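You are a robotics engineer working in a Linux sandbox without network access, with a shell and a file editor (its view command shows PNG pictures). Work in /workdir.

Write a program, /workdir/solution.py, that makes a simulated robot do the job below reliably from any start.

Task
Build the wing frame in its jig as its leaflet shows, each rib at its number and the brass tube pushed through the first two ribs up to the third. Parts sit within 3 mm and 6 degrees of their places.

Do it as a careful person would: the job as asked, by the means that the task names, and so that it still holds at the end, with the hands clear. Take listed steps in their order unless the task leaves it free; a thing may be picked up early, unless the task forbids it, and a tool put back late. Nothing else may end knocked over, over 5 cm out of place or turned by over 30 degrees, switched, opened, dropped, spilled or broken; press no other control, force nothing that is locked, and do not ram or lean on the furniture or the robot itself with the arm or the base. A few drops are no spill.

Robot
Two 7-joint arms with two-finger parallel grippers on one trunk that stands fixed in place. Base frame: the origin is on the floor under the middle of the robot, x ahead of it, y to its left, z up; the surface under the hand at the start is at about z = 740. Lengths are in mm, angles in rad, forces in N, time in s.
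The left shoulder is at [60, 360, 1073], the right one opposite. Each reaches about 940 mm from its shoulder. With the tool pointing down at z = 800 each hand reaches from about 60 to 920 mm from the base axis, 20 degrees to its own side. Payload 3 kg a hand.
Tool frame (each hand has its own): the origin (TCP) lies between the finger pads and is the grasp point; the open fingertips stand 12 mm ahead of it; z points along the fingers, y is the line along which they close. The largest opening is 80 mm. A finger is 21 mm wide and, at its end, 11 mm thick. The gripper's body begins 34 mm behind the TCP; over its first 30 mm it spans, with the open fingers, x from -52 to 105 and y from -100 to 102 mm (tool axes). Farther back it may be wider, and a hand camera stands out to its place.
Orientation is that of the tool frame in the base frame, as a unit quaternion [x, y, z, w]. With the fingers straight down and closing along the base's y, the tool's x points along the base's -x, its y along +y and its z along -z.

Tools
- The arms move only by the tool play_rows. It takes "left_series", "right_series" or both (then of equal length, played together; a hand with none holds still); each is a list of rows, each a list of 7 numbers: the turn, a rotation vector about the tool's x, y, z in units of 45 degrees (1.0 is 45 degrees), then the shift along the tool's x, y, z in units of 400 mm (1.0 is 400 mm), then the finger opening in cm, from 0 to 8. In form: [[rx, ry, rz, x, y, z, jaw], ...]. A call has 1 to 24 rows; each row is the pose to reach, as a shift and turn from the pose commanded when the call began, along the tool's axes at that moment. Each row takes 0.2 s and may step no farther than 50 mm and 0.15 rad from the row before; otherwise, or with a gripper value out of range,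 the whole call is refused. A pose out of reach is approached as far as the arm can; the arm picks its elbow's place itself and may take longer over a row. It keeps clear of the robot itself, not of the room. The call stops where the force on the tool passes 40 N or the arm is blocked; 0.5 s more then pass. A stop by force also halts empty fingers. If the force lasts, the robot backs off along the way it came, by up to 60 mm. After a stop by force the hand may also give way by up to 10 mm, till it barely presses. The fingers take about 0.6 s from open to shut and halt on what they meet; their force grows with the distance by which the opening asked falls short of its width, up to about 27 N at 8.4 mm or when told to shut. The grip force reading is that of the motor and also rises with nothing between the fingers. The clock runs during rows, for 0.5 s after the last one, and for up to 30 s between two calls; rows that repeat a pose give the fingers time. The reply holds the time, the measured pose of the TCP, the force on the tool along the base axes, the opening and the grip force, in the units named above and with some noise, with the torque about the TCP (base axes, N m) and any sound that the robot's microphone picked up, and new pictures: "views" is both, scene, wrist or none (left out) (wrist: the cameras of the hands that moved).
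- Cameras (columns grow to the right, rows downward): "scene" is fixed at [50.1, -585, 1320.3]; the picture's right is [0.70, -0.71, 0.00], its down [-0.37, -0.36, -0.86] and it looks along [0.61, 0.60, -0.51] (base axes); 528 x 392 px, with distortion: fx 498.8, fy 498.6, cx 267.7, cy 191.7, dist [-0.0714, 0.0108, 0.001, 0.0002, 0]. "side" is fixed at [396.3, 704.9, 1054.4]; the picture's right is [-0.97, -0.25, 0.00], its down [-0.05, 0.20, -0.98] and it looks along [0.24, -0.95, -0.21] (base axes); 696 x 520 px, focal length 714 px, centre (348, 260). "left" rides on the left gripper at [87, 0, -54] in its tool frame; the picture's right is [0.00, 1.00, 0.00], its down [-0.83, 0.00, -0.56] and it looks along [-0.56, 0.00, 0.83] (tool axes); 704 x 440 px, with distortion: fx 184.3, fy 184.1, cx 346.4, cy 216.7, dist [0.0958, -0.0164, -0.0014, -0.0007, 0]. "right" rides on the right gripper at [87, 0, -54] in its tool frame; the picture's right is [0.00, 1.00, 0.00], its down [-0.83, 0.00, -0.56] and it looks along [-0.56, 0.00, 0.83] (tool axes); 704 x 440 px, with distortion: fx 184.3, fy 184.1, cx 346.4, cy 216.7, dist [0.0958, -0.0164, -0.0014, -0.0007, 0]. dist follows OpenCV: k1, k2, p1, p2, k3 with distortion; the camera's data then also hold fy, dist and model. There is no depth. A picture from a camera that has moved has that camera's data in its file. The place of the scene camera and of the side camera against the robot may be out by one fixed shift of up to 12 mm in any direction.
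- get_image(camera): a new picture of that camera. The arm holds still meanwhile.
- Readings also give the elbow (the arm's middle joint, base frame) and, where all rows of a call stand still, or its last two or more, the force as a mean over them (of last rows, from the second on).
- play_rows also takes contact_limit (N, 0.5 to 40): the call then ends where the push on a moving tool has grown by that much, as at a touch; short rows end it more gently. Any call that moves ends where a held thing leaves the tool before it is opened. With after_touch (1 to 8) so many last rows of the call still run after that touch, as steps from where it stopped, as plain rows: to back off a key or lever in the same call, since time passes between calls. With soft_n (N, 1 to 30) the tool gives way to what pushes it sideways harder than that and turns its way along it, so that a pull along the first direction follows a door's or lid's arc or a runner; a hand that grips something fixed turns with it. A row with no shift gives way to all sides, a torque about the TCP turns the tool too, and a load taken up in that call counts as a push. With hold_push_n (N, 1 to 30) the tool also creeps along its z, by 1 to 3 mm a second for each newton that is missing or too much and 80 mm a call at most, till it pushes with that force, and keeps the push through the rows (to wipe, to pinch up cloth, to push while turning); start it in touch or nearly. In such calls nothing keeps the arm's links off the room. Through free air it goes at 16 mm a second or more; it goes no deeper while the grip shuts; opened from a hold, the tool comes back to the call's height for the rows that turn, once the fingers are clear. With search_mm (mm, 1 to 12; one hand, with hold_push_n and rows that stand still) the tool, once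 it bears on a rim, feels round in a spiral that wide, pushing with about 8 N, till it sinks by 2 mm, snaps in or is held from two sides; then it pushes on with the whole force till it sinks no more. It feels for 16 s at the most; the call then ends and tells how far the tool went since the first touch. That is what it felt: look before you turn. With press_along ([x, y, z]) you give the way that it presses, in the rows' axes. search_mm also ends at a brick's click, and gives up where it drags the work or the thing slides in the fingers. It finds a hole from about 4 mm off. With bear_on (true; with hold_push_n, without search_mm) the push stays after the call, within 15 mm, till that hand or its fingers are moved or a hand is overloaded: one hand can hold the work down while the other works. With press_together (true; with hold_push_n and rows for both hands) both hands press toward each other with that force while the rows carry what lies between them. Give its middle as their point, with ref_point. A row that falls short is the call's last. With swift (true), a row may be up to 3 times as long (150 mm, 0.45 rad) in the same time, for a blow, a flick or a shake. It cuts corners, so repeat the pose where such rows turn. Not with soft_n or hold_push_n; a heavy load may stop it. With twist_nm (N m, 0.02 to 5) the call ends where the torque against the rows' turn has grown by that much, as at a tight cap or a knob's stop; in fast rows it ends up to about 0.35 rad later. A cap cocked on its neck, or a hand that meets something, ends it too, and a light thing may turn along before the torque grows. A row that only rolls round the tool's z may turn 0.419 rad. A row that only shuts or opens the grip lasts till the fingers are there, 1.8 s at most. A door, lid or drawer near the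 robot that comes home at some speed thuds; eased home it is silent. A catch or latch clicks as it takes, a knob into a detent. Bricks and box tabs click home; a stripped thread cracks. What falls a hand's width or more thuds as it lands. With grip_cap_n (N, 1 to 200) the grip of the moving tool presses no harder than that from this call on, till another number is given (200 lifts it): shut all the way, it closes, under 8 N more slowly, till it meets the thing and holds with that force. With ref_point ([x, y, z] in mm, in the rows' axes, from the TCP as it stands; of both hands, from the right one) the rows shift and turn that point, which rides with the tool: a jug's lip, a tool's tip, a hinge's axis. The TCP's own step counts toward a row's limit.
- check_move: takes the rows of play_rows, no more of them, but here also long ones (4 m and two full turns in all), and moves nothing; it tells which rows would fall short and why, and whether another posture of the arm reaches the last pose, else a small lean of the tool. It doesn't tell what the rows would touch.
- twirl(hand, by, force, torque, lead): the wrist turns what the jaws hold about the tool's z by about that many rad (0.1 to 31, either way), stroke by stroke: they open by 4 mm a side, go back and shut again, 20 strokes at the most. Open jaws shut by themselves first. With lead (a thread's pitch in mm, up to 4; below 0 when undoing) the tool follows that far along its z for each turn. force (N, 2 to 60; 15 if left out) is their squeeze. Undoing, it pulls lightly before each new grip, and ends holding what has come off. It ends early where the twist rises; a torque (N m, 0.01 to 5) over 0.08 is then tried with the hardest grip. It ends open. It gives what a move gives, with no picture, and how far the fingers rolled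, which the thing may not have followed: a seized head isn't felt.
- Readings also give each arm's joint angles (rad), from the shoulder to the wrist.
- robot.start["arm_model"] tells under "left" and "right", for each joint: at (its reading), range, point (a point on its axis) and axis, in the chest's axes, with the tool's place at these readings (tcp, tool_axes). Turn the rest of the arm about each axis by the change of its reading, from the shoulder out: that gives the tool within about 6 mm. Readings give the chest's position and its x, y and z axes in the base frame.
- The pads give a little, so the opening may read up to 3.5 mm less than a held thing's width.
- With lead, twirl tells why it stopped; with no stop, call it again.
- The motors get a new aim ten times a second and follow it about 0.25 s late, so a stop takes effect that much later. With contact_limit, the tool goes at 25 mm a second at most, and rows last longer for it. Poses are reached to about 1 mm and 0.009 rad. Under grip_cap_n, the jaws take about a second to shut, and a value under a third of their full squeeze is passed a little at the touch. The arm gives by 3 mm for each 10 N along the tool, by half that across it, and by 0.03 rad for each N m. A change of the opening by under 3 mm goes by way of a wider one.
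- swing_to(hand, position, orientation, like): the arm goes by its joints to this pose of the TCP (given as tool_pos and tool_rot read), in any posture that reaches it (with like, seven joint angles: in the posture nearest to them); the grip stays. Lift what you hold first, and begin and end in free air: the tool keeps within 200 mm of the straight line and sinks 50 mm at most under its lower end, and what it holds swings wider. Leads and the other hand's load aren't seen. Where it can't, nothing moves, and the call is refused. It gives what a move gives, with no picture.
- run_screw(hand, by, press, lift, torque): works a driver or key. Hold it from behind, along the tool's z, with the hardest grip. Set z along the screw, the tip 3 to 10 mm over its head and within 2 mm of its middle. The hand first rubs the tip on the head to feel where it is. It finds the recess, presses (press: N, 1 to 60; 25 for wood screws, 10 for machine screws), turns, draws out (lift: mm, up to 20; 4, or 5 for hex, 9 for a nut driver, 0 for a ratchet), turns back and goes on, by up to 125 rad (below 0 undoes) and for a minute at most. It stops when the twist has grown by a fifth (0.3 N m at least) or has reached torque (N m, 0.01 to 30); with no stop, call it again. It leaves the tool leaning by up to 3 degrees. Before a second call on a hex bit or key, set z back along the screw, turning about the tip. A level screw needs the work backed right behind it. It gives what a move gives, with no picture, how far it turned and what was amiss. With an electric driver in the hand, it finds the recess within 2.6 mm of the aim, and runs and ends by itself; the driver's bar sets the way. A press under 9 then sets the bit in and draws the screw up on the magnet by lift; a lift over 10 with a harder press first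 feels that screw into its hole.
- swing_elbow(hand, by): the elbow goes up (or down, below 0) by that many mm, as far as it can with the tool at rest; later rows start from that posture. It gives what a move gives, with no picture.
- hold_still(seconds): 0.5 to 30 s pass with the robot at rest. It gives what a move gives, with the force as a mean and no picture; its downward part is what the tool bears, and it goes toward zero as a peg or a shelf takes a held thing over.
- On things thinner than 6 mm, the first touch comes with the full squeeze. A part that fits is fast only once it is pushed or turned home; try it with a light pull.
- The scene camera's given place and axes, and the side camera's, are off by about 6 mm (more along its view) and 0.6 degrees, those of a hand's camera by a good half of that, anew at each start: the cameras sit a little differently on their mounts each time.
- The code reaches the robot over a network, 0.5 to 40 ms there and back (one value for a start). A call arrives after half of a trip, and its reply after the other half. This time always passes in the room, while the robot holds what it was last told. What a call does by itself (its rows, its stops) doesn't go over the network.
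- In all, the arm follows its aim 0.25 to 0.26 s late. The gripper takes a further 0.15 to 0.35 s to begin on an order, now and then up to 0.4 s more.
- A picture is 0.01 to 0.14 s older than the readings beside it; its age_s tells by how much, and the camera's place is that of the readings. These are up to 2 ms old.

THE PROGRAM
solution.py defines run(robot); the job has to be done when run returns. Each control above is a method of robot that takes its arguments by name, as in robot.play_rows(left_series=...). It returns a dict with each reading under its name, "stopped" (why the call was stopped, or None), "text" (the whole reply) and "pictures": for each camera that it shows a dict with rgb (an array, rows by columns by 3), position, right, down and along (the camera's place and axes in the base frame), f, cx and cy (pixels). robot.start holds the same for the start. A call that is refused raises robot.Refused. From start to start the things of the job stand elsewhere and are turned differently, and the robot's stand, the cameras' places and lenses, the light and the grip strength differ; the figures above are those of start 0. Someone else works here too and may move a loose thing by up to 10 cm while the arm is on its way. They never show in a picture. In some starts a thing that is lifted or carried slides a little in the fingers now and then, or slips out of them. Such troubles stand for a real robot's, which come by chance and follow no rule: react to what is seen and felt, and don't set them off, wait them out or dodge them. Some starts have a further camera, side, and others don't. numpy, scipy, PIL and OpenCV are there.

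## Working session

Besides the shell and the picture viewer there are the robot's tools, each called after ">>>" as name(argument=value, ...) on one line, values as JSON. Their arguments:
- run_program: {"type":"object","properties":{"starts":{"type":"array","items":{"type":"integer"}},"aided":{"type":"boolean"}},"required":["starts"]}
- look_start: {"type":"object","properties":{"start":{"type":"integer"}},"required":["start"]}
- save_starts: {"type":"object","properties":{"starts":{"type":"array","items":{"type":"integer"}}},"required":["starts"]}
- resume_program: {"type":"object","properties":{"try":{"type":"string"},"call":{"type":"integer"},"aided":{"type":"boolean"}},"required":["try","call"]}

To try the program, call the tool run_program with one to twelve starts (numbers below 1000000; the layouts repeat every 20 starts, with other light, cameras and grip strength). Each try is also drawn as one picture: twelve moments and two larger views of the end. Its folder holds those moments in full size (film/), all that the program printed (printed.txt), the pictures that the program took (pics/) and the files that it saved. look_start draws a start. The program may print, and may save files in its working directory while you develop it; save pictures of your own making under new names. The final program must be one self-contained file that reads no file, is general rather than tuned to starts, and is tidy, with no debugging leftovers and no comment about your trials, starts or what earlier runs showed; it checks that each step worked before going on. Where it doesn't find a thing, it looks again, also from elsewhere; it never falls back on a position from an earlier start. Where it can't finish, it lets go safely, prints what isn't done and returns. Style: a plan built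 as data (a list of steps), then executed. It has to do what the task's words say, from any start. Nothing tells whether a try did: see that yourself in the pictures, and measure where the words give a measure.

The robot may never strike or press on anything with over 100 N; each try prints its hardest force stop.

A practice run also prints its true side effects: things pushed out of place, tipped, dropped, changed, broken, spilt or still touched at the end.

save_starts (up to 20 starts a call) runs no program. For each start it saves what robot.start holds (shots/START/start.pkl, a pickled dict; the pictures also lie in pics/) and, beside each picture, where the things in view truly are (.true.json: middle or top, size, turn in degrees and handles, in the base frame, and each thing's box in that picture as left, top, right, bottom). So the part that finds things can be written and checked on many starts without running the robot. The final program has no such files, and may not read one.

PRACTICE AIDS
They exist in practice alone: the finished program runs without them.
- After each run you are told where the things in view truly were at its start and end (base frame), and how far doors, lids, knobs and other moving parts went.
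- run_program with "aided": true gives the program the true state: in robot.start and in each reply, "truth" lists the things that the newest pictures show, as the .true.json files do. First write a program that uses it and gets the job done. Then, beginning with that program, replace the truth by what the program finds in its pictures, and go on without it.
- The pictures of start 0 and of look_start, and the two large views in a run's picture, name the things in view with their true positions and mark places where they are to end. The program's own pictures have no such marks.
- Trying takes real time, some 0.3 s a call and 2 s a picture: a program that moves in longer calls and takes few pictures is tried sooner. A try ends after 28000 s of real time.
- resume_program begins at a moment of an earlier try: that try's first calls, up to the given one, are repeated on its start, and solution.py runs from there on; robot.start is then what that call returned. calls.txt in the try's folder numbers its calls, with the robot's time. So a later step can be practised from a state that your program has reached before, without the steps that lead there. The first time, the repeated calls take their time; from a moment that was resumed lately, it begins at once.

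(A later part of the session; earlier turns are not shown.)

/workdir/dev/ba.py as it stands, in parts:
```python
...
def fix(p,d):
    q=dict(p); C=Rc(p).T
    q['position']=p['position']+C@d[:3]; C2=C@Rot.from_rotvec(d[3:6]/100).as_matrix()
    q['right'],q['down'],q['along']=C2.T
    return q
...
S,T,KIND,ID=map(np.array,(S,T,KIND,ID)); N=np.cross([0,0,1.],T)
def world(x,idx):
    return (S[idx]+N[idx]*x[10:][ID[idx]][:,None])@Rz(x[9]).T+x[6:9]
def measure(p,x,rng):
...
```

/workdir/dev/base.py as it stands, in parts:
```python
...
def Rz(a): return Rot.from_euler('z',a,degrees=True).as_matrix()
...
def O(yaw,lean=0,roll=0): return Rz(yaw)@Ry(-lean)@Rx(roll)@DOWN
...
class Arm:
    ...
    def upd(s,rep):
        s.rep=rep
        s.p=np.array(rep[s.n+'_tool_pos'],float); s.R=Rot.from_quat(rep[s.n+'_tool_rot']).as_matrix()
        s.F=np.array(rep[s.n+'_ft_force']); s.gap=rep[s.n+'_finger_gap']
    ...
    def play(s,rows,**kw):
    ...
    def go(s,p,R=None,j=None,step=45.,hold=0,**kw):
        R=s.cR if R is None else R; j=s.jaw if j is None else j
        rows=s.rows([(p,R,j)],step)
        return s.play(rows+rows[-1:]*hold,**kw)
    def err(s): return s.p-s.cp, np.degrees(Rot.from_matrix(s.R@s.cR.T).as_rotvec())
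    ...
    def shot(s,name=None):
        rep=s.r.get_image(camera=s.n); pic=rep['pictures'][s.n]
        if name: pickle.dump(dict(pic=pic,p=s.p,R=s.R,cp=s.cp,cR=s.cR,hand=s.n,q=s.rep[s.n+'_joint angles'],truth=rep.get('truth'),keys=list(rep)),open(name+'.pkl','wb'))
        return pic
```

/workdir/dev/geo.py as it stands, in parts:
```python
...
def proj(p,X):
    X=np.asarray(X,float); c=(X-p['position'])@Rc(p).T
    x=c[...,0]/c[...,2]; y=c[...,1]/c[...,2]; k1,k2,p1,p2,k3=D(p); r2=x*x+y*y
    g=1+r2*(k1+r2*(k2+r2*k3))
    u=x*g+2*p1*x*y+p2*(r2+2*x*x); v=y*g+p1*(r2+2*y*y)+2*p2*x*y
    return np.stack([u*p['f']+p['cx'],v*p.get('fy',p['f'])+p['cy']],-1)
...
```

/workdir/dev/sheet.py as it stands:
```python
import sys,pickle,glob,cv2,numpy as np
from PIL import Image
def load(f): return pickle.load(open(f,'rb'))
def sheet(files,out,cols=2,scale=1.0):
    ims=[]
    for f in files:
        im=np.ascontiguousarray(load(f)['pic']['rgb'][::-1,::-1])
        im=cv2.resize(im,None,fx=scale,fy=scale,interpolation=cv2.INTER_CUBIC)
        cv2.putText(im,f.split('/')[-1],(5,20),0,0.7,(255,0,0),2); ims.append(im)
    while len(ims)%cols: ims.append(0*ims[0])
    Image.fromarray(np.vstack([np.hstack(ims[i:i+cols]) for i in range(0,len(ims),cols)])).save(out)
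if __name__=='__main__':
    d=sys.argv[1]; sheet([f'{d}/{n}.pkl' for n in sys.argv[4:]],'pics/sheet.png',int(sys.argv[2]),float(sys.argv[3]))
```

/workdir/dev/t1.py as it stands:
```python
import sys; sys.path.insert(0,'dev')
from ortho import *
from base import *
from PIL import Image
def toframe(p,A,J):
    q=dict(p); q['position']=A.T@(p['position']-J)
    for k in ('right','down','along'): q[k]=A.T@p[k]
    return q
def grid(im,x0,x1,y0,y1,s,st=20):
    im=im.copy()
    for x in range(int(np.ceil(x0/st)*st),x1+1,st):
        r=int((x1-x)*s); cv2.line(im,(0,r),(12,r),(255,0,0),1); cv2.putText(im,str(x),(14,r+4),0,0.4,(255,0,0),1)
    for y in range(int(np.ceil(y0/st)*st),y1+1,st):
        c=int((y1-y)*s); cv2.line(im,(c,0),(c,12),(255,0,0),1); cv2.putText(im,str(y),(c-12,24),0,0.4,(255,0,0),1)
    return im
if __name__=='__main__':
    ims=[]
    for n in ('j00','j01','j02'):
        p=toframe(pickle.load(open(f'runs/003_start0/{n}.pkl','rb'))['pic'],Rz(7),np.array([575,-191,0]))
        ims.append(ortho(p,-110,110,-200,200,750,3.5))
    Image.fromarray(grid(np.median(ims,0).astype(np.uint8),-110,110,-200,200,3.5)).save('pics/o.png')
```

View /workdir/pics/sheet.png

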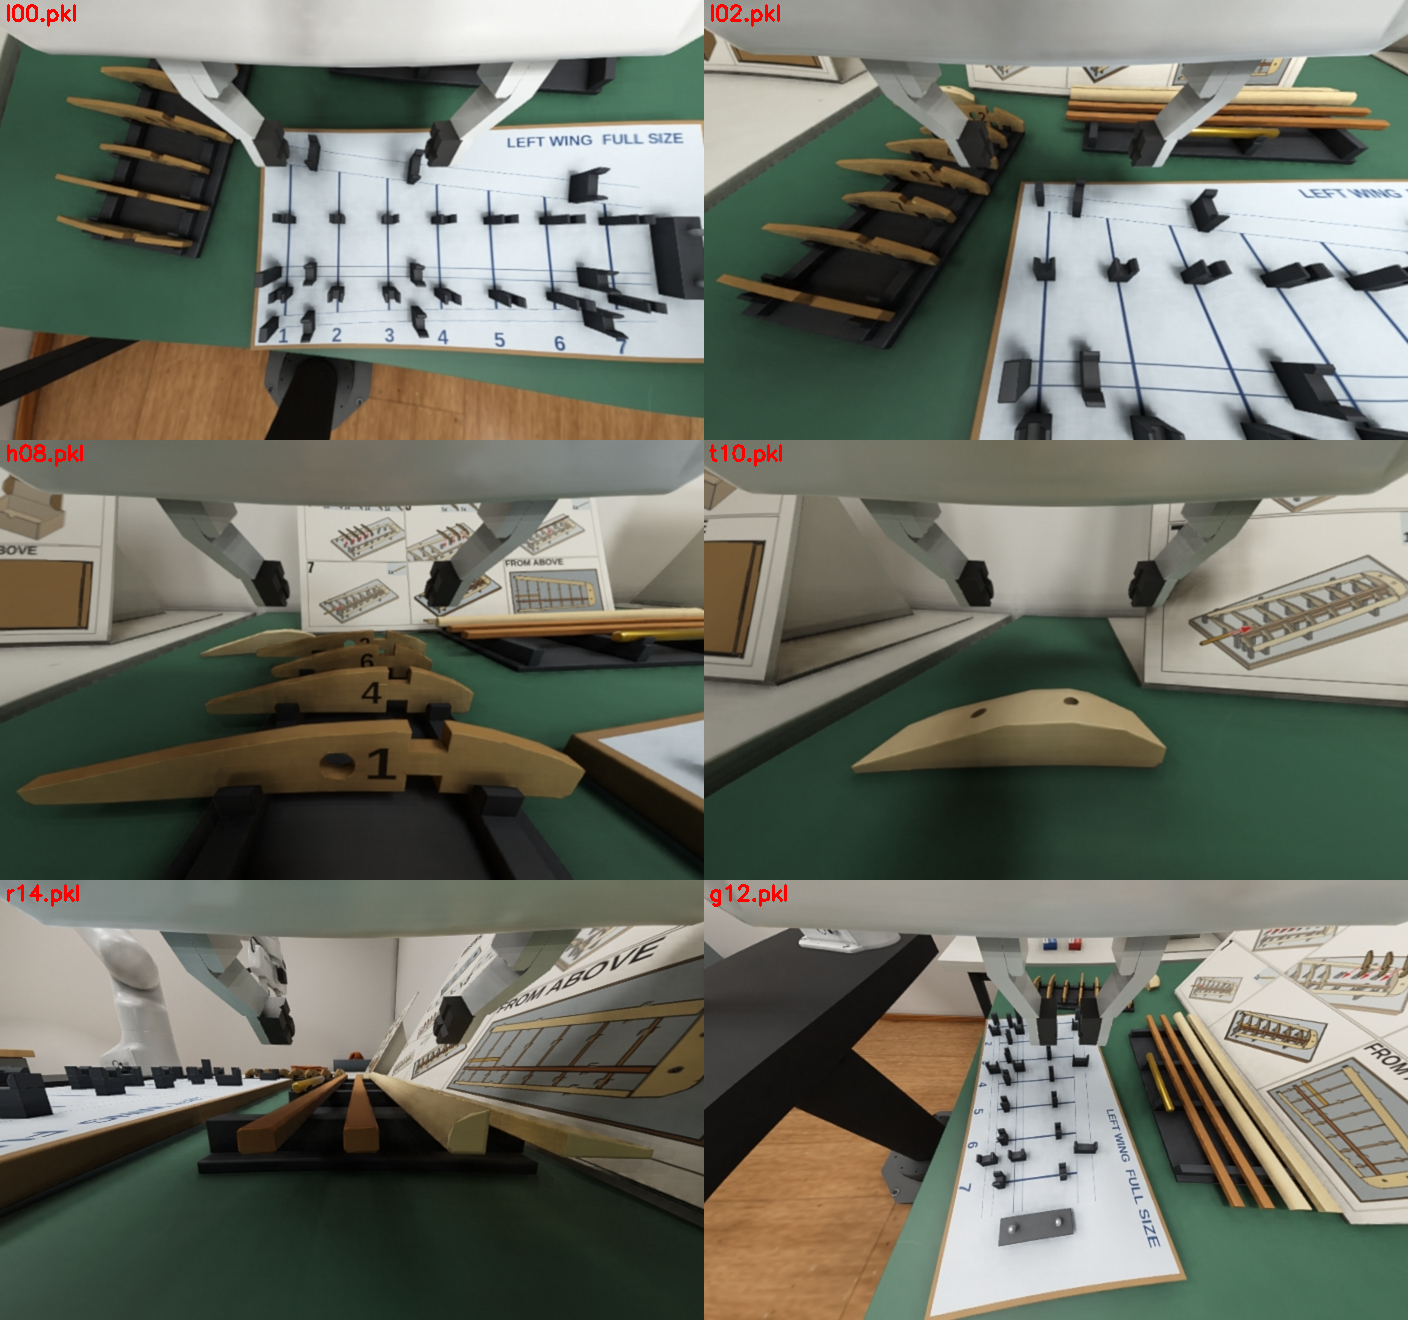

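```bash
cd /workdir && tail -75 runs/004_start0/printed.txt; tail -5 runs/004_start0/calls.txt
```

```text
1.0 [0.9 0.4 0.3]
1.25 [0.9 0.4 0.3]
1.5 [ 1.5 -0.5  1.1]
1.75 [ 1.3 -0.4  1. ]
2.0 [2.2 0.3 0.1]
1.75 [ 1.5 -0.4  0. ]
1.5 [ 1.6 -0.3  0. ]
1.25 [0.6 0.3 0. ]
1.0 [0.7 0.2 0.1]
0.75 [0.6 0.2 0.1]
0.5 [0.7 0.2 0.1]
0.25 [-0.3 -0.4 -0.1]
0.0 [-0.1 -0.4  0. ]
-0.25 [-0.2 -0.4  0. ]
-0.5 [-0.9  0.3  0. ]
-0.75 [-0.8  0.2  0. ]
-1.0 [-1.4 -0.4 -0.9]
-1.25 [-1.4 -0.3 -0.8]
-1.5 [-1.3 -0.4  0.1]
-1.75 [-1.3 -0.4  0.2]
-2.0 [-2.   0.3  0. ]
0.25 [-0.7  0.2 -0.2]
0.5 [0.6 0.  0. ]
0.75 [ 0.4  0.1 -0.1]
1.0 [0.5 0.1 0. ]
1.25 [0.5 0.1 0. ]
1.5 [-0.3  1.1 -0.1]
1.75 [0.6 1.8 0. ]
2.0 [ 0.5  1.7 -0.2]
1.75 [ 0.6  1.7 -1. ]
1.5 [ 0.5  1.7 -1. ]
1.25 [1.  1.2 0. ]
1.0 [ 0.9  1.5 -0.6]
0.75 [ 0.2  0.9 -0.7]
0.5 [ 0.3  1.  -0.5]
0.25 [ 0.  -0.7 -0.6]
0.0 [ 0.1 -0.6 -0.5]
-0.25 [ 0.2 -0.6 -1.7]
-0.5 [ 1.1 -1.4  0.1]
-0.75 [ 1.  -1.3 -0.1]
-1.0 [ 1.  -1.3  0. ]
-1.25 [ 1.  -1.3  0. ]
-1.5 [ 1.  -1.3  0. ]
-1.75 [ 1.  -1.3  0. ]
-2.0 [ 1.  -1.3  0. ]
40 40.2 0.0 108.4
20 19.9 0.1 110.3
16 15.9 0.0 111.8
12 12.0 0.0 113.3
10 10.1 0.1 114.9
8 7.9 0.1 116.9
4 3.8 0.0 118.4
0 0.1 21.3 120.2
time: 120.2
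left_tool_pos: [465.3, 396.1, 1021.2]
left_tool_rot: [-0.002, 1.0, -0.001, 0.001]
left_ft_force: [-0.1, 0.2, -0.4]
left_mean force: [0.12, 0.17, -0.15]
left_wrist_torque: [-0.01, 0.0, -0.02]
left_finger_gap: 80.1
left_grip_force: 0.1
left_joint angles: [-0.747, -0.454, 0.648, 2.583, 0.332, 0.953, -0.344]
left_elbow: [35.9, 270.7, 1387.4]
right_tool_pos: [600.4, -249.8, 899.8]
right_tool_rot: [0.708, -0.706, 0.0, 0.0]
right_ft_force: [-0.4, -0.1, -0.1]
right_mean force: [0.18, 0.08, 0.03]
right_wrist_torque: [-0.03, 0.02, -0.04]
right_finger_gap: 0.1
right_grip_force: 21.3
right_joint angles: [0.274, 0.26, -0.073, 2.213, 0.031, 0.668, -1.395]
right_elbow: [216.1, -322.0, 1357.5]
right joints allow a turn about the tool's z of: [4.014, -2.967]
chest position: [0.1, -0.0, 1073.3]
chest axes: [[1.0, 0.0, 0.0], [0.0, 1.0, 0.0], [0.0, 0.0, 1.0]]
112 114.9 s play_rows
113 116.9 s play_rows
114 118.4 s play_rows
115 120.2 s play_rows
116 120.2 s get_image
```

```bash
cd /workdir && cat dev/base.py > solution.py && cat >> solution.py <<'E'
def run(robot):
    L=Arm(robot,'left'); R=Arm(robot,'right')
    L.go([500,400,1000])
    R.go([600,-250,900],O(0),j=20)
    p=np.array([560,-150,850.])
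    def e(tag): print(tag,*R.err(),np.array(R.rep['right_joint angles'])*1000,R.rep['time'])
    R.go(p); e('first'); print(R.rep['right_tool_rot'],R.rep['right_tool_pos'])
    for i in range(3): R.upd(robot.hold_still(seconds=1.0)); e('still')
    for step in (45,2.5,0.8):
        for i in range(4):
            R.go(p+[0,0,10]); R.go(p,step=step); e(f'down {step}')
    for i in range(4):
        R.go(p+[0,0,10]); R.go(p,contact_limit=5); e('contact')
    rng=np.random.default_rng(0)
    for i in range(6):
        d=rng.normal(size=3)*6; R.go(p+d,Rot.from_rotvec(rng.normal(size=3)*0.03).as_matrix()@O(0)); R.go(p,O(0)); e('rand')
    for i in range(6):
        rows=[]
        for k in range(8):
            a=0.6**k*(-1)**k; rows.append((p+np.array([4,4,4])*a,Rot.from_rotvec(np.array([1,1,1])*0.01*a).as_matrix()@O(0),20))
        R.play(rows+[(p,O(0),20)]); e('dither')
    for i in range(12):
        R.go(p-[0,0,i*1.0]); e('steps')
    for i in range(4):
        R.go(p+[0,0,10]); R.go(p,step=2.5,soft_n=2); e('soft')
    # leaflet touch
    R.go([700,-200,900],O(0,30),j=0,hold=3)
    R.go([850,-200,830],O(0,30)); R.go([860,-200,830]); e('pre')
    R.go([925,-200,830],step=1.5,contact_limit=1.5); e('leaf'); print(R.p,R.F,R.rep['stopped']); R.shot('leaf')
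    R.go([800,-200,880])
    # finger length on sheet
    J=np.array([573.9,-190.9,0.]); A=Rz(6.7)
    R.go(J+A@[70,-140,820],O(6.7)); R.go(J+A@[70,-140,772]); R.go(J+A@[70,-140,760],step=0.5,contact_limit=2); print('sheet',R.p,R.F,R.rep['stopped'])
    R.go(J+A@[70,-140,800])
    # finger thickness against tip pad (face Y=-152.4)
    R.go(J+A@[-15,-180,800],j=20); R.go(J+A@[-15,-180,772]); R.go(J+A@[-15,-168,772],step=0.5,contact_limit=2); print('pad',A.T@(R.p-J),R.F,R.rep['stopped'])
    R.go(J+A@[-15,-180,772]); R.go(J+A@[-15,-180,820])
    # push the jig board from the tip side
    R.go(J+A@[0,-215,820],j=0); R.go(J+A@[0,-215,757],hold=2); R.go(J+A@[0,-192,757],step=0.5,contact_limit=2); print('board',A.T@(R.p-J),R.F,R.rep['stopped'])
    q=R.p.copy()
    for i in range(1,6):
        R.go(q+A@[0,i*0.8,0],hold=2); print('push',A.T@(R.p-J),R.F)
    R.go(J+A@[0,-215,757]); R.go(J+A@[0,-215,900]); R.shot('end')
E
```

```text
(no output)
```

>>> run_program(starts=[0], aided=true)

```text
start 0: the program ran to its end; ended at 123 s after 103 calls; force stops 0; side effects: none; picture: runs/005_start0/film.png
truly, at the start (base frame, mm): wing jig middle [575.0, -191.0, 763.0], turned -83.0 degrees; first rib middle [638.0, 94.0, 762.0], turned -6.0 degrees; second rib middle [733.0, 83.0, 762.0], turned -6.0 degrees; third rib middle [574.0, 97.0, 762.0], turned -6.0 degrees; fourth rib middle [669.0, 85.0, 762.0], turned -6.0 degrees; fifth rib middle [542.0, 96.0, 762.0], turned -6.0 degrees; sixth rib middle [701.0, 78.0, 762.0], turned -6.0 degrees; seventh rib middle [605.0, 86.0, 762.0], turned -6.0 degrees; spruce spar middle [750.0, -170.0, 761.0], turned -90.0 degrees; spruce spar middle [773.0, -170.0, 761.0], turned -90.0 degrees; balsa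 leading edge middle [796.0, -170.0, 763.0], turned -90.0 degrees; balsa trailing edge middle [823.0, -170.0, 761.0], turned -90.0 degrees; brass joiner tube middle [727.0, -170.0, 762.0], turned -90.0 degrees; balsa tip block middle [796.0, 156.0, 750.0], turned 8.0 degrees; rib holder middle [637.0, 80.0, 749.0], turned -6.0 degrees; brass nose weight middle [530.0, -470.0, 752.0], turned -90.0 degrees
truly, at the end (base frame, mm): wing jig middle [575.0, -190.0, 763.0], turned -83.0 degrees; first rib middle [638.0, 94.0, 762.0], turned -6.0 degrees; second rib middle [733.0, 83.0, 762.0], turned -6.0 degrees; third rib middle [574.0, 97.0, 762.0], turned -6.0 degrees; fourth rib middle [669.0, 85.0, 762.0], turned -6.0 degrees; fifth rib middle [542.0, 96.0, 762.0], turned -6.0 degrees; sixth rib middle [701.0, 78.0, 762.0], turned -6.0 degrees; seventh rib middle [605.0, 86.0, 762.0], turned -6.0 degrees; spruce spar middle [750.0, -170.0, 761.0], turned -90.0 degrees; spruce spar middle [773.0, -170.0, 761.0], turned -90.0 degrees; balsa leading edge middle [796.0, -170.0, 763.0], turned -90.0 degrees; balsa trailing edge middle [823.0, -170.0, 761.0], turned -90.0 degrees; brass joiner tube middle [727.0, -170.0, 762.0], turned -90.0 degrees; balsa tip block middle [796.0, 156.0, 750.0], turned 8.0 degrees; yellow flight battery middle [605.0, -470.0, 752.0], turned -86.0 degrees; brass nose weight middle [530.0, -470.0, 752.0], turned -90.0 degrees
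truly, parts that move: brown mailer right inner wall turns from 90 (shut) to 0 (open) degrees: -0 at the start, -0 to -0 on the way, -0 at the end
7.  370.  133. 2248.  -89.  531.  461.] 74.7
steps [-0.8  0.2 -0.4] [ 0.11  0.23 -0.11] [ 258.  372.  133. 2250.  -91.  527.  463.] 75.4
steps [-0.7  0.1  0.7] [ 0.11  0.11 -0.11] [ 258.  372.  133. 2250.  -91.  527.  463.] 76.1
soft [ 1.  -0.2  0.1] [ 0.11  0.23 -0.11] [ 255.  351.  136. 2246.  -84.  552.  456.] 78.2
soft [ 1.1 -0.2  0.1] [ 0.11  0.23 -0.11] [ 255.  351.  136. 2246.  -84.  552.  456.] 80.2
soft [ 0.8 -0.2 -0.2] [ 0.11  0.23 -0.11] [ 255.  351.  136. 2246.  -84.  552.  456.] 82.2
soft [ 1.3 -0.2 -0.6] [ 0.11  0.23 -0.11] [ 257.  353.  134. 2246.  -84.  550.  456.] 84.3
pre [0.9 0.8 1.6] [-0.08  0.09 -0.14] [ 202.  981.  -14. 1360. -302.  300.  464.] 88.4
STOP stopped in row 6 (right hand): the force on the tool changed by as much as was asked; the commanded pose now lies on the row's line, as far along as the tool got
leaf [0. 0. 0.] [0. 0. 0.] [ 197. 1007.   -9. 1314. -297.  319.  454.] 90.2
[ 868.1 -199.4  829.6] [-0.4 -0.1 -0.5] stopped in row 6 (right hand): the force on the tool changed by as much as was asked; the commanded pose now lies on the row's line, as far along as the tool got
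STOP stopped in row 14 (right hand): the force on the tool changed by as much as was asked; the commanded pose now lies on the row's line, as far along as the tool got
sheet [ 659.8 -322.6  765.8] [-0.5 -0.1  0.1] stopped in row 14 (right hand): the force on the tool changed by as much as was asked; the commanded pose now lies on the row's line, as far along as the tool got
STOP stopped in row 16 (right hand): the force on the tool changed by as much as was asked; the commanded pose now lies on the row's line, as far along as the tool got
pad [ -14.61 -174.08  772.4 ] [ 0.6 -0.2 -1.1] stopped in row 16 (right hand): the force on the tool changed by as much as was asked; the commanded pose now lies on the row's line, as far along as the tool got
STOP stopped in row 16 (right hand): the force on the tool changed by as much as was asked; the commanded pose now lies on the row's line, as far along as the tool got
board [  -0.25 -197.52  756.9 ] [-0.4 -0.4 -0.1] stopped in row 16 (right hand): the force on the tool changed by as much as was asked; the commanded pose now lies on the row's line, as far along as the tool got
push [  -0.25 -197.52  757.  ] [-0.7 -3.1  0.6]
push [  -0.25 -197.52  757.  ] [ 0.  -3.5  0.1]
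push [  -0.35 -197.51  757.  ] [ 1.6 -5.3 -0.3]
push [  -0.35 -197.51  757.  ] [ 1.2 -6.3  1. ]
push [  -0.48 -196.08  757.1 ] [ 0.3 -7.   0.3]
```

```bash
cd /workdir && head -48 runs/005_start0/printed.txt; python dev/sheet.py runs/005_start0 2 0.8 leaf end
```

```text
first [-1.  -0.8 -1.3] [-0.11  0.11 -0.23] [ 251.  349.  140. 2253.  -93.  545.  466.] 4.4
[0.002, 1.0, -0.001, -0.001] [559.0, -150.8, 848.7]
still [-0.6 -1.  -1. ] [ 0.11  0.11 -0.11] [ 250.  349.  141. 2251.  -91.  546.  461.] 5.9
still [-0.5 -1.  -1. ] [ 0.11  0.11 -0.11] [ 250.  349.  141. 2251.  -91.  546.  461.] 7.4
still [-0.5 -1.  -1. ] [ 0.11  0.11 -0.11] [ 250.  349.  141. 2251.  -91.  546.  461.] 8.9
down 45 [-0.4  0.6  0.2] [ 0.    0.11 -0.11] [ 251.  349.  141. 2250.  -91.  550.  464.] 10.4
down 45 [-0.6  0.3 -0.5] [ 0.    0.11 -0.11] [ 251.  349.  141. 2250.  -91.  548.  463.] 11.8
down 45 [-0.4 -0.4 -0.7] [ 0.    0.11 -0.11] [ 250.  349.  141. 2251.  -91.  546.  461.] 13.3
down 45 [-0.4  0.5 -0.6] [ 0.    0.11 -0.11] [ 253.  351.  140. 2248.  -91.  548.  464.] 14.7
down 2.5 [-0.4 -0.2 -0.2] [ 0.    0.11 -0.11] [ 251.  347.  140. 2251.  -89.  550.  463.] 16.7
down 2.5 [-0.2  0.  -0.8] [ 0.    0.11 -0.11] [ 251.  351.  140. 2250.  -91.  548.  463.] 18.8
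down 2.5 [0.7 0.5 0.4] [ 0.    0.11 -0.11] [ 253.  349.  140. 2246.  -89.  552.  463.] 20.8
down 2.5 [ 0.9 -0.8  0.4] [ 0.    0.11 -0.11] [ 251.  349.  140. 2248.  -89.  550.  459.] 22.9
down 0.8 [-0.2  0.1  0.1] [ 0.    0.11 -0.11] [ 253.  347.  140. 2251.  -89.  550.  463.] 26.7
down 0.8 [-0.4  0.1  0.7] [ 0.    0.11 -0.11] [ 253.  347.  140. 2250.  -89.  550.  461.] 30.5
down 0.8 [0.  0.2 0.7] [ 0.    0.11 -0.11] [ 253.  347.  140. 2250.  -89.  550.  461.] 34.4
down 0.8 [-0.3 -0.6 -0.2] [ 0.    0.11 -0.11] [ 253.  347.  138. 2251.  -89.  548.  461.] 38.2
contact [-0.7  0.1 -1.2] [ 0.    0.11 -0.11] [ 255.  351.  138. 2251.  -89.  546.  463.] 39.9
contact [-0.2  0.1 -1.2] [ 0.    0.11 -0.11] [ 255.  353.  138. 2250.  -89.  546.  463.] 41.5
contact [ 0.8 -0.2 -0.8] [ 0.    0.11 -0.11] [ 253.  353.  138. 2246.  -89.  548.  461.] 43.1
contact [ 0.5 -0.1  0.5] [ 0.    0.11 -0.11] [ 253.  349.  138. 2248.  -87.  550.  461.] 44.8
rand [-0.3  0.  -0.6] [ 0.    0.11 -0.11] [ 255.  349.  138. 2250.  -87.  550.  461.] 46.2
rand [-0.2  0.3 -0.4] [-0.23 -0.11  0.  ] [ 258.  349.  134. 2251.  -96.  545.  468.] 47.6
rand [ 0.4 -0.9 -0.6] [-0.11  0.11  0.11] [ 255.  351.  136. 2248.  -91.  552.  459.] 49.2
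rand [ 0.5 -0.5 -0.2] [-0.11  0.11 -0.11] [ 257.  351.  134. 2248.  -91.  552.  463.] 50.7
rand [-0.3  0.2 -0.8] [-0.11  0.11 -0.11] [ 257.  351.  136. 2250.  -91.  550.  464.] 52.1
rand [ 0.1 -0.3  1. ] [-0.11  0.23 -0.11] [ 257.  347.  136. 2248.  -89.  555.  463.] 53.6
dither [ 0.4 -0.1  0.5] [-0.11  0.11 -0.23] [ 257.  349.  136. 2248.  -89.  552.  463.] 55.9
dither [-0.2  0.3  0. ] [0.   0.23 0.  ] [ 255.  349.  138. 2248.  -86.  553.  457.] 58.2
dither [-0.7 -0.5 -0.3] [ 0.    0.   -0.23] [ 257.  347.  134. 2253.  -89.  546.  463.] 60.5
dither [-0.6  0.1  0.1] [ 0.    0.11 -0.11] [ 257.  347.  136. 2250.  -86.  550.  459.] 62.9
dither [ 0.1 -0.4  0.2] [ 0.    0.   -0.23] [ 257.  347.  134. 2250.  -87.  550.  461.] 65.2
dither [-0.1 -0.2 -0.3] [ 0.11  0.23 -0.11] [ 255.  349.  136. 2250.  -84.  550.  456.] 67.5
steps [-0.1 -0.2 -0.2] [ 0.11  0.23 -0.11] [ 255.  349.  136. 2250.  -84.  550.  456.] 68.2
steps [ 0.3 -0.1  0.1] [ 0.11  0.23 -0.11] [ 255.  351.  136. 2248.  -86.  548.  457.] 68.9
steps [-0.1 -0.4  0. ] [ 0.11  0.23 -0.11] [ 255.  354.  136. 2248.  -86.  546.  457.] 69.7
steps [-0.6  0.5 -0.1] [ 0.11  0.23 -0.11] [ 257.  354.  136. 2250.  -86.  543.  459.] 70.4
steps [-0.5  0.7  0. ] [ 0.11  0.23 -0.11] [ 257.  358.  136. 2250.  -87.  541.  459.] 71.1
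steps [-0.6  0.2 -0.1] [ 0.11  0.11 -0.11] [ 257.  360.  134. 2250.  -87.  538.  461.] 71.8
steps [-0.1 -0.3 -0.2] [ 0.11  0.23 -0.11] [ 257.  363.  134. 2248.  -87.  538.  459.] 72.5
steps [-0.6  0.4 -0.2] [ 0.11  0.11 -0.11] [ 258.  365.  134. 2250.  -89.  534.  461.] 73.2
steps [ 0.3 -0.3 -0.4] [ 0.11  0.23 -0.11] [ 257.  368.  133. 2248.  -89.  532.  459.] 74.0
steps [ 0.  -0.3 -0.5] [ 0.11  0.23 -0.11] [ 257.  370.  133. 2248.  -89.  531.  461.] 74.7
steps [-0.8  0.2 -0.4] [ 0.11  0.23 -0.11] [ 258.  372.  133. 2250.  -91.  527.  463.] 75.4
steps [-0.7  0.1  0.7] [ 0.11  0.11 -0.11] [ 258.  372.  133. 2250.  -91.  527.  463.] 76.1
soft [ 1.  -0.2  0.1] [ 0.11  0.23 -0.11] [ 255.  351.  136. 2246.  -84.  552.  456.] 78.2
soft [ 1.1 -0.2  0.1] [ 0.11  0.23 -0.11] [ 255.  351.  136. 2246.  -84.  552.  456.] 80.2
soft [ 0.8 -0.2 -0.2] [ 0.11  0.23 -0.11] [ 255.  351.  136. 2246.  -84.  552.  456.] 82.2
```

View /workdir/pics/sheet.png

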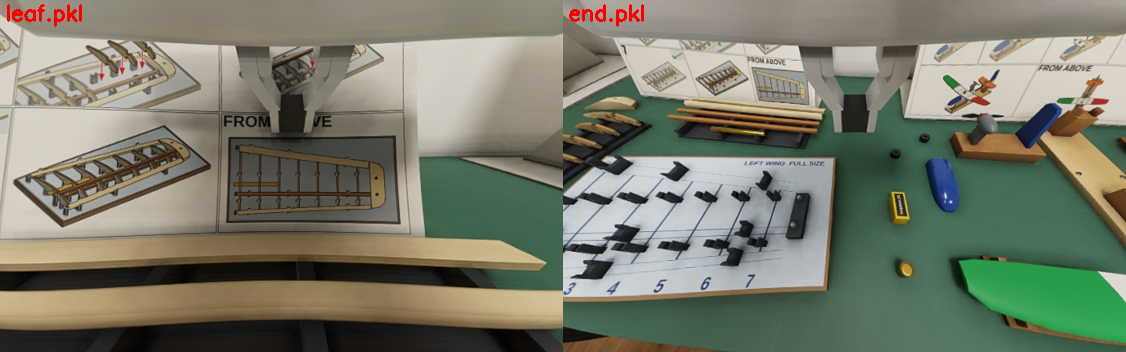

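```bash
cd /workdir && cat dev/base.py > solution.py && cat >> solution.py <<'E'
def run(robot):
    L=Arm(robot,'left'); R=Arm(robot,'right')
    L.go([500,400,1000])
    R.go([600,-250,900],O(0),j=80)
    p=np.array([590,-170,815.])
    k=[0]
    def e(tag): print(k[0],tag,R.cp-p,*R.err()); R.shot(f'm{k[0]:02d}'); k[0]+=1
    R.go(p,hold=3); e('first')
    for i in range(1,9): R.go(p+[0,0.25*i,0]); e('y')
    for i in range(7,3,-1): R.go(p+[0,0.25*i,0]); e('y')
    for i in range(1,9): R.go(p+[0.25*i,1,0]); e('x')
    for i in range(7,3,-1): R.go(p+[0.25*i,1,0]); e('x')
    rng=np.random.default_rng(0)
    for i in range(6):
        d=rng.normal(size=3)*10+[0,0,10]; R.go(p+d,Rot.from_rotvec(rng.normal(size=3)*0.03).as_matrix()@O(0)); R.go(p,O(0),hold=2*(i%2)); e('rand')
    for i in range(4):
        R.go(p+[0,0,10]); R.go(p,step=2.5,contact_limit=5 if i%2 else None); e('down')
    R.go([700,-200,900],O(0,30),j=0,hold=3)
    R.go([850,-200,830],O(0,30)); R.go([860,-200,830],hold=3)
    for i in range(12):
        R.go([862+2*i,-200,830],hold=2); print(R.p,R.rep['right_mean force'],R.rep['right_wrist_torque'])
        if np.linalg.norm(R.rep['right_mean force'])>3: break
    R.shot('leaf')
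    R.go([800,-200,880])
E
```

```text
(no output)
```

>>> run_program(starts=[0], aided=true)

```text
start 0: the program ran to its end; ended at 61 s after 99 calls; force stops 0; side effects: none; picture: runs/006_start0/film.png
truly, at the start (base frame, mm): wing jig middle [575.0, -191.0, 763.0], turned -83.0 degrees; first rib middle [638.0, 94.0, 762.0], turned -6.0 degrees; second rib middle [733.0, 83.0, 762.0], turned -6.0 degrees; third rib middle [574.0, 97.0, 762.0], turned -6.0 degrees; fourth rib middle [669.0, 85.0, 762.0], turned -6.0 degrees; fifth rib middle [542.0, 96.0, 762.0], turned -6.0 degrees; sixth rib middle [701.0, 78.0, 762.0], turned -6.0 degrees; seventh rib middle [605.0, 86.0, 762.0], turned -6.0 degrees; spruce spar middle [750.0, -170.0, 761.0], turned -90.0 degrees; spruce spar middle [773.0, -170.0, 761.0], turned -90.0 degrees; balsa leading edge middle [796.0, -170.0, 763.0], turned -90.0 degrees; balsa trailing edge middle [823.0, -170.0, 761.0], turned -90.0 degrees; brass joiner tube middle [727.0, -170.0, 762.0], turned -90.0 degrees; balsa tip block middle [796.0, 156.0, 750.0], turned 8.0 degrees; rib holder middle [637.0, 80.0, 749.0], turned -6.0 degrees; brass nose weight middle [530.0, -470.0, 752.0], turned -90.0 degrees
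truly, at the end (base frame, mm): wing jig middle [575.0, -191.0, 763.0], turned -83.0 degrees; first rib middle [638.0, 94.0, 762.0], turned -6.0 degrees; second rib middle [733.0, 83.0, 762.0], turned -6.0 degrees; third rib middle [574.0, 97.0, 762.0], turned -6.0 degrees; fourth rib middle [669.0, 85.0, 762.0], turned -6.0 degrees; fifth rib middle [542.0, 96.0, 762.0], turned -6.0 degrees; sixth rib middle [701.0, 78.0, 762.0], turned -6.0 degrees; seventh rib middle [605.0, 86.0, 762.0], turned -6.0 degrees; spruce spar middle [750.0, -170.0, 761.0], turned -90.0 degrees; spruce spar middle [773.0, -170.0, 761.0], turned -90.0 degrees; balsa leading edge middle [796.0, -170.0, 763.0], turned -90.0 degrees; balsa trailing edge middle [823.0, -170.0, 761.0], turned -90.0 degrees; brass joiner tube middle [727.0, -170.0, 762.0], turned -90.0 degrees; balsa tip block middle [796.0, 156.0, 750.0], turned 8.0 degrees; stick holder middle [775.0, -170.0, 751.0], turned -90.0 degrees; wing frame leaflet middle [945.0, -79.0, 873.0], turned -88.0 degrees
truly, parts that move: brown mailer right inner wall turns from 90 (shut) to 0 (open) degrees: -0 at the start, -0 to -0 on the way, -0 at the end
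 -0.9] [0. 0. 0.]
1 y [0.   0.25 0.  ] [ 0.   -0.35 -0.9 ] [0. 0. 0.]
2 y [0.  0.5 0. ] [ 0.1 -0.5 -0.9] [0. 0. 0.]
3 y [0.   0.75 0.  ] [ 0.1  -0.55  0.3 ] [0. 0. 0.]
4 y [0. 1. 0.] [ 0.1 -0.9  0.2] [0. 0. 0.]
5 y [0.   1.25 0.  ] [ 0.1  -0.65 -0.7 ] [0. 0. 0.]
6 y [0.  1.5 0. ] [ 0.1 -0.9 -0.7] [0. 0. 0.]
7 y [0.   1.75 0.  ] [-0.7  -0.35  0.  ] [0. 0. 0.]
8 y [0. 2. 0.] [0.1 0.  0. ] [0. 0. 0.]
9 y [0.   1.75 0.  ] [0.2  0.25 0.  ] [0. 0. 0.]
10 y [0.  1.5 0. ] [ 0.2 -0.7  0.2] [0. 0. 0.]
11 y [0.   1.25 0.  ] [ 0.2  -0.45  0.2 ] [0. 0. 0.]
12 y [0. 1. 0.] [ 0.1 -0.2  0.2] [0. 0. 0.]
13 x [0.25 1.   0.  ] [-0.15 -0.2   0.2 ] [0. 0. 0.]
14 x [0.5 1.  0. ] [ 0.1 -1.3  0. ] [0. 0. 0.]
15 x [0.75 1.   0.  ] [-0.15 -1.2   0.  ] [0. 0. 0.]
16 x [1. 1. 0.] [-0.3 -1.2  0.1] [0. 0. 0.]
17 x [1.25 1.   0.  ] [ 0.15 -0.3  -0.2 ] [0. 0. 0.]
18 x [1.5 1.  0. ] [-0.1 -0.3 -0.1] [0. 0. 0.]
19 x [1.75 1.   0.  ] [-0.35 -0.3  -0.1 ] [0. 0. 0.]
20 x [2. 1. 0.] [ 0.1 -1.   0.2] [0. 0. 0.]
21 x [1.75 1.   0.  ] [ 0.35 -0.9   0.1 ] [0. 0. 0.]
22 x [1.5 1.  0. ] [ 0.6 -0.9  0.1] [0. 0. 0.]
23 x [1.25 1.   0.  ] [ 0.05 -0.2  -0.2 ] [0. 0. 0.]
24 x [1. 1. 0.] [ 0.3 -0.3 -0.1] [0. 0. 0.]
25 rand [0. 0. 0.] [ 0.1  0.6 -0.9] [ 0.   -0.11  0.  ]
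26 rand [0. 0. 0.] [ 0.8  0.3 -1.1] [0.   0.11 0.  ]
27 rand [0. 0. 0.] [ 0.7  0.7 -0.8] [ 0.    0.11 -0.  ]
28 rand [0. 0. 0.] [ 0.1  0.2 -0.1] [ 0.34  0.11 -0.  ]
29 rand [0. 0. 0.] [-0.4 -0.7 -0.5] [-0.11 -0.34 -0.11]
30 rand [0. 0. 0.] [-0.4 -0.1 -0.7] [-0.   -0.11 -0.  ]
31 down [0. 0. 0.] [-0.5 -0.6 -0.5] [-0.   -0.11 -0.  ]
32 down [0. 0. 0.] [-0.6 -0.1 -0.3] [-0.   -0.11 -0.  ]
33 down [0. 0. 0.] [-0.1 -0.3  0.4] [-0.   -0.11 -0.  ]
34 down [0. 0. 0.] [-0.6  0.4 -0.2] [-0.   -0.11 -0.  ]
[ 861.4 -201.5  830.6] [0.04, -0.23, 0.11] [0.0, -0.01, -0.01]
[ 863.5 -200.5  830.3] [0.01, -0.35, 0.03] [0.02, 0.03, 0.01]
[ 865.7 -200.4  830.6] [0.38, -0.04, 0.03] [0.03, -0.02, 0.01]
[ 868.2 -200.5  829.6] [-0.47, -0.16, 0.22] [-0.02, -0.03, 0.01]
[ 869.1 -200.4  830.3] [-0.87, -0.15, 1.09] [0.01, 0.0, -0.01]
[ 871.1 -200.4  830.4] [-1.42, -0.45, 2.0] [-0.02, 0.0, -0.02]
[ 872.6 -200.2  830. ] [-1.32, 0.14, 2.09] [-0.02, -0.04, 0.0]
[ 874.7 -199.9  829.8] [-1.35, -0.21, 1.54] [0.01, -0.01, 0.05]
[ 876.8 -200.   829.8] [-1.5, 0.4, 1.93] [0.02, -0.05, 0.02]
[ 878.5 -200.4  829.9] [-1.67, 0.23, 2.28] [0.03, -0.02, 0.02]
[ 880.5 -200.5  829.7] [-1.14, -0.26, 1.64] [-0.04, -0.06, 0.01]
[ 882.9 -200.6  829.4] [-1.43, 0.27, 1.07] [0.01, -0.02, 0.01]
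```

```bash
cd /workdir && cat > dev/t11.py <<'E'
from ba import *
x,V=pickle.load(open('dev/jigviews.pkl','rb'))
print(x[:10])
for f in ('runs/005_start0/leaf.pkl','runs/006_start0/leaf.pkl','runs/005_start0/end.pkl'):
    for t in pickle.load(open(f,'rb'))['truth']:
        if 'leaf' in t['name'] or 'stick' in t['name']: print(f,t)
out=[]
for f in sorted(glob.glob('runs/006_start0/m*.pkl')):
    d=pickle.load(open(f,'rb')); p=fix(d['pic'],x); xx=x.copy(); xx[:6]=0
    for r in (5,3,2):
        i,uv,n=measure(p,xx,r); X=world(xx,i)
        s=least_squares(lambda v:np.r_[np.sum((proj(fix(p,v),X)-uv)*n,1),v*0.05],np.zeros(6),loss='cauchy',f_scale=0.3); p=fix(p,s.x)
    g=fix(d['pic'],x)
    if not out: loc=d['cR'].T@(d['cp']-p['position']); RR=Rc(p)@d['cR']; locg=d['cR'].T@(d['cp']-g['position'])
    Rt=Rc(p).T@RR; Rg=Rc(g).T@RR
    true=p['position']+Rt@loc; giv=g['position']+Rg@loc
    out.append(np.r_[true-d['cp'],true-d['p'],true-giv,np.degrees(Rot.from_matrix(Rt@d['cR'].T).as_rotvec()),np.degrees(Rot.from_matrix(Rt@Rg.T).as_rotvec())])
    print(f[-7:],len(i),d['cp']-[590,-170,815],np.round(out[-1],2))
print(np.std(out,0)); print(np.std(out[25:],0))
E
python dev/t11.py
```

```text
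[   3.666   -1.724   -4.139    0.134    0.21     0.105  573.489 -190.905  754.014    6.806]
runs/005_start0/leaf.pkl {'name': 'stick holder', 'centre': [775.0, -170.0, 751.0], 'size': [250.0, 116.0, 23.0], 'yaw': -90.0, 'tilt': 0, 'foot_top_z': [740.0, 763.0]}
runs/005_start0/leaf.pkl {'name': 'wing frame leaflet', 'centre': [934.0, -80.0, 873.0], 'size': [420.0, 193.0, 265.0], 'yaw': -90.0, 'tilt': 0, 'foot_top_z': [740.0, 1005.0]}
runs/006_start0/leaf.pkl {'name': 'wing frame leaflet', 'centre': [945.0, -78.0, 873.0], 'size': [420.0, 193.0, 265.0], 'yaw': -88.0, 'tilt': 0, 'foot_top_z': [740.0, 1005.0]}
runs/006_start0/leaf.pkl {'name': 'stick holder', 'centre': [775.0, -170.0, 751.0], 'size': [250.0, 116.0, 23.0], 'yaw': -90.0, 'tilt': 0, 'foot_top_z': [740.0, 763.0]}
m00.pkl 507 [0. 0. 0.] [ 0.01  0.   -0.01  0.61  0.6   0.89 -0.2  -0.21 -0.03 -0.   -0.   -0.    0.03  0.14 -0.05]
m01.pkl 517 [0.   0.25 0.  ] [ 0.6   0.37 -0.08  0.6   0.72  0.82 -0.19 -0.29  0.12 -0.01  0.   -0.    0.02  0.13 -0.05]
m02.pkl 513 [0.  0.5 0. ] [ 0.67  0.14 -0.06  0.57  0.64  0.84 -0.24 -0.37  0.11 -0.   -0.01  0.    0.02  0.13 -0.04]
m03.pkl 513 [0.   0.75 0.  ] [ 0.6  -0.09  1.01  0.5   0.46  0.71 -0.1  -0.28  0.07 -0.01 -0.01  0.   -0.    0.13 -0.04]
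m04.pkl 515 [0. 1. 0.] [ 0.68 -0.34  0.92  0.58  0.56  0.72 -0.12 -0.28  0.09 -0.01  0.02  0.   -0.    0.16 -0.05]
m05.pkl 522 [0.   1.25 0.  ] [ 0.68  0.26  0.13  0.58  0.91  0.83 -0.02  0.09  0.3  -0.02  0.01  0.    0.02  0.14 -0.05]
m06.pkl 509 [0.  1.5 0. ] [ 0.74 -0.2  -0.03  0.64  0.7   0.67  0.02 -0.13  0.13 -0.    0.01 -0.    0.02  0.16 -0.05]
m07.pkl 510 [0.   1.75 0.  ] [-0.04  0.32  1.07  0.66  0.67  1.07 -0.06 -0.15 -0.   -0.01  0.    0.01  0.01  0.16 -0.03]
m08.pkl 514 [0. 2. 0.] [ 0.67  0.73  0.92  0.57  0.73  0.92 -0.03 -0.06  0.01 -0.01  0.03  0.01  0.01  0.15 -0.02]
m09.pkl 526 [0.   1.75 0.  ] [ 0.72  0.96  0.95  0.52  0.71  0.95  0.01 -0.09  0.02 -0.01  0.03  0.    0.01  0.17 -0.03]
m10.pkl 508 [0.  1.5 0. ] [ 0.7  -0.24  0.97  0.5   0.46  0.77 -0.13 -0.14 -0.1   0.    0.01 -0.    0.01  0.18 -0.03]
m11.pkl 508 [0.   1.25 0.  ] [ 0.68  0.04  0.98  0.48  0.49  0.78 -0.14 -0.11 -0.09 -0.01  0.01  0.    0.01  0.17 -0.03]
m12.pkl 514 [0. 1. 0.] [ 0.69  0.32  0.94  0.59  0.52  0.74 -0.04 -0.09 -0.12 -0.01  0.02  0.    0.01  0.18 -0.03]
m13.pkl 514 [0.25 1.   0.  ] [ 0.43  0.31  0.95  0.58  0.51  0.75 -0.05 -0.09 -0.11 -0.    0.02 -0.    0.01  0.18 -0.03]
m14.pkl 521 [0.5 1.  0. ] [ 0.89 -0.48  0.92  0.79  0.82  0.92  0.   -0.01  0.11 -0.    0.04  0.    0.03  0.16 -0.05]
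m15.pkl 519 [0.75 1.   0.  ] [ 0.61 -0.41  0.92  0.76  0.79  0.92  0.06 -0.04  0.11 -0.01  0.03  0.01  0.02  0.15 -0.04]
m16.pkl 527 [1. 1. 0.] [ 0.36 -0.43  0.95  0.66  0.77  0.85 -0.04 -0.16  0.12 -0.    0.02  0.01  0.03  0.15 -0.05]
m17.pkl 527 [1.25 1.   0.  ] [ 0.77  0.33  0.89  0.62  0.63  1.09 -0.2   0.11  0.05 -0.01  0.01  0.01  0.01  0.15 -0.04]
m18.pkl 522 [1.5 1.  0. ] [ 0.53  0.29  0.93  0.63  0.59  1.03 -0.18  0.07  0.09 -0.   -0.01  0.    0.01  0.14 -0.04]
m19.pkl 540 [1.75 1.   0.  ] [ 0.28  0.3   0.93  0.63  0.6   1.03 -0.19  0.07  0.09  0.   -0.    0.    0.02  0.14 -0.04]
m20.pkl 513 [2. 1. 0.] [ 0.8  -0.47  0.93  0.7   0.53  0.73 -0.11 -0.11 -0.01 -0.    0.03 -0.01  0.02  0.17 -0.07]
m21.pkl 509 [1.75 1.   0.  ] [ 1.01 -0.4   0.88  0.66  0.5   0.78 -0.15 -0.15 -0.06 -0.01  0.05  0.    0.01  0.19 -0.06]
m22.pkl 524 [1.5 1.  0. ] [ 1.27 -0.41  0.92  0.67  0.49  0.82 -0.15 -0.15 -0.02 -0.01  0.03 -0.01  0.01  0.17 -0.07]
m23.pkl 514 [1.25 1.   0.  ] [ 0.71  0.35  0.88  0.66  0.55  1.08 -0.26 -0.16  0.13 -0.01 -0.01  0.    0.02  0.14 -0.04]
m24.pkl 527 [1. 1. 0.] [ 1.01  0.32  0.95  0.71  0.62  1.05 -0.2  -0.2   0.1  -0.01  0.01  0.01  0.01  0.16 -0.03]
m25.pkl 513 [0. 0. 0.] [ 0.64  1.09 -0.11  0.54  0.49  0.79 -0.04 -0.32 -0.16  0.02 -0.09 -0.01  0.04  0.13 -0.05]
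m26.pkl 513 [0. 0. 0.] [ 1.18  0.93 -0.35  0.38  0.63  0.75 -0.08  0.07  0.   -0.02  0.08 -0.02  0.03  0.16 -0.04]
m27.pkl 525 [0. 0. 0.] [ 1.34  1.18  0.21  0.64  0.48  1.01 -0.17 -0.32  0.14 -0.03  0.12  0.    0.02  0.16 -0.05]
m28.pkl 530 [0. 0. 0.] [ 0.64  0.93  0.9   0.54  0.73  1.   -0.19 -0.06  0.09  0.27  0.09 -0.04  0.02  0.15 -0.03]
m29.pkl 497 [0. 0. 0.] [ 0.22 -0.1   0.24  0.62  0.6   0.74 -0.06 -0.13 -0.03 -0.07 -0.28 -0.08  0.01  0.15 -0.04]
m30.pkl 511 [0. 0. 0.] [ 0.07  0.5   0.11  0.47  0.6   0.81 -0.26 -0.22  0.09  0.03 -0.12 -0.01  0.02  0.14 -0.05]
m31.pkl 516 [0. 0. 0.] [ 0.1  -0.1   0.45  0.6   0.5   0.95 -0.31 -0.1   0.14  0.03 -0.11 -0.02  0.02  0.14 -0.04]
m32.pkl 518 [0. 0. 0.] [ 0.24  0.43  0.66  0.84  0.53  0.96  0.02 -0.1  -0.05  0.04 -0.11 -0.03  0.01  0.15 -0.05]
m33.pkl 510 [0. 0. 0.] [ 0.3   0.4   1.17  0.4   0.7   0.77 -0.01 -0.03 -0.03  0.03 -0.1  -0.03  0.    0.14 -0.05]
m34.pkl 506 [0. 0. 0.] [ 0.18  1.08  0.51  0.78  0.68  0.71  0.09 -0.31 -0.48  0.02 -0.1  -0.02  0.01  0.14 -0.04]
[0.335 0.483 0.432 0.101 0.111 0.123 0.098 0.124 0.129 0.049 0.072 0.018 0.008 0.016 0.011]
[0.428 0.455 0.435 0.143 0.087 0.111 0.121 0.129 0.175 0.086 0.116 0.022 0.009 0.009 0.006]
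```

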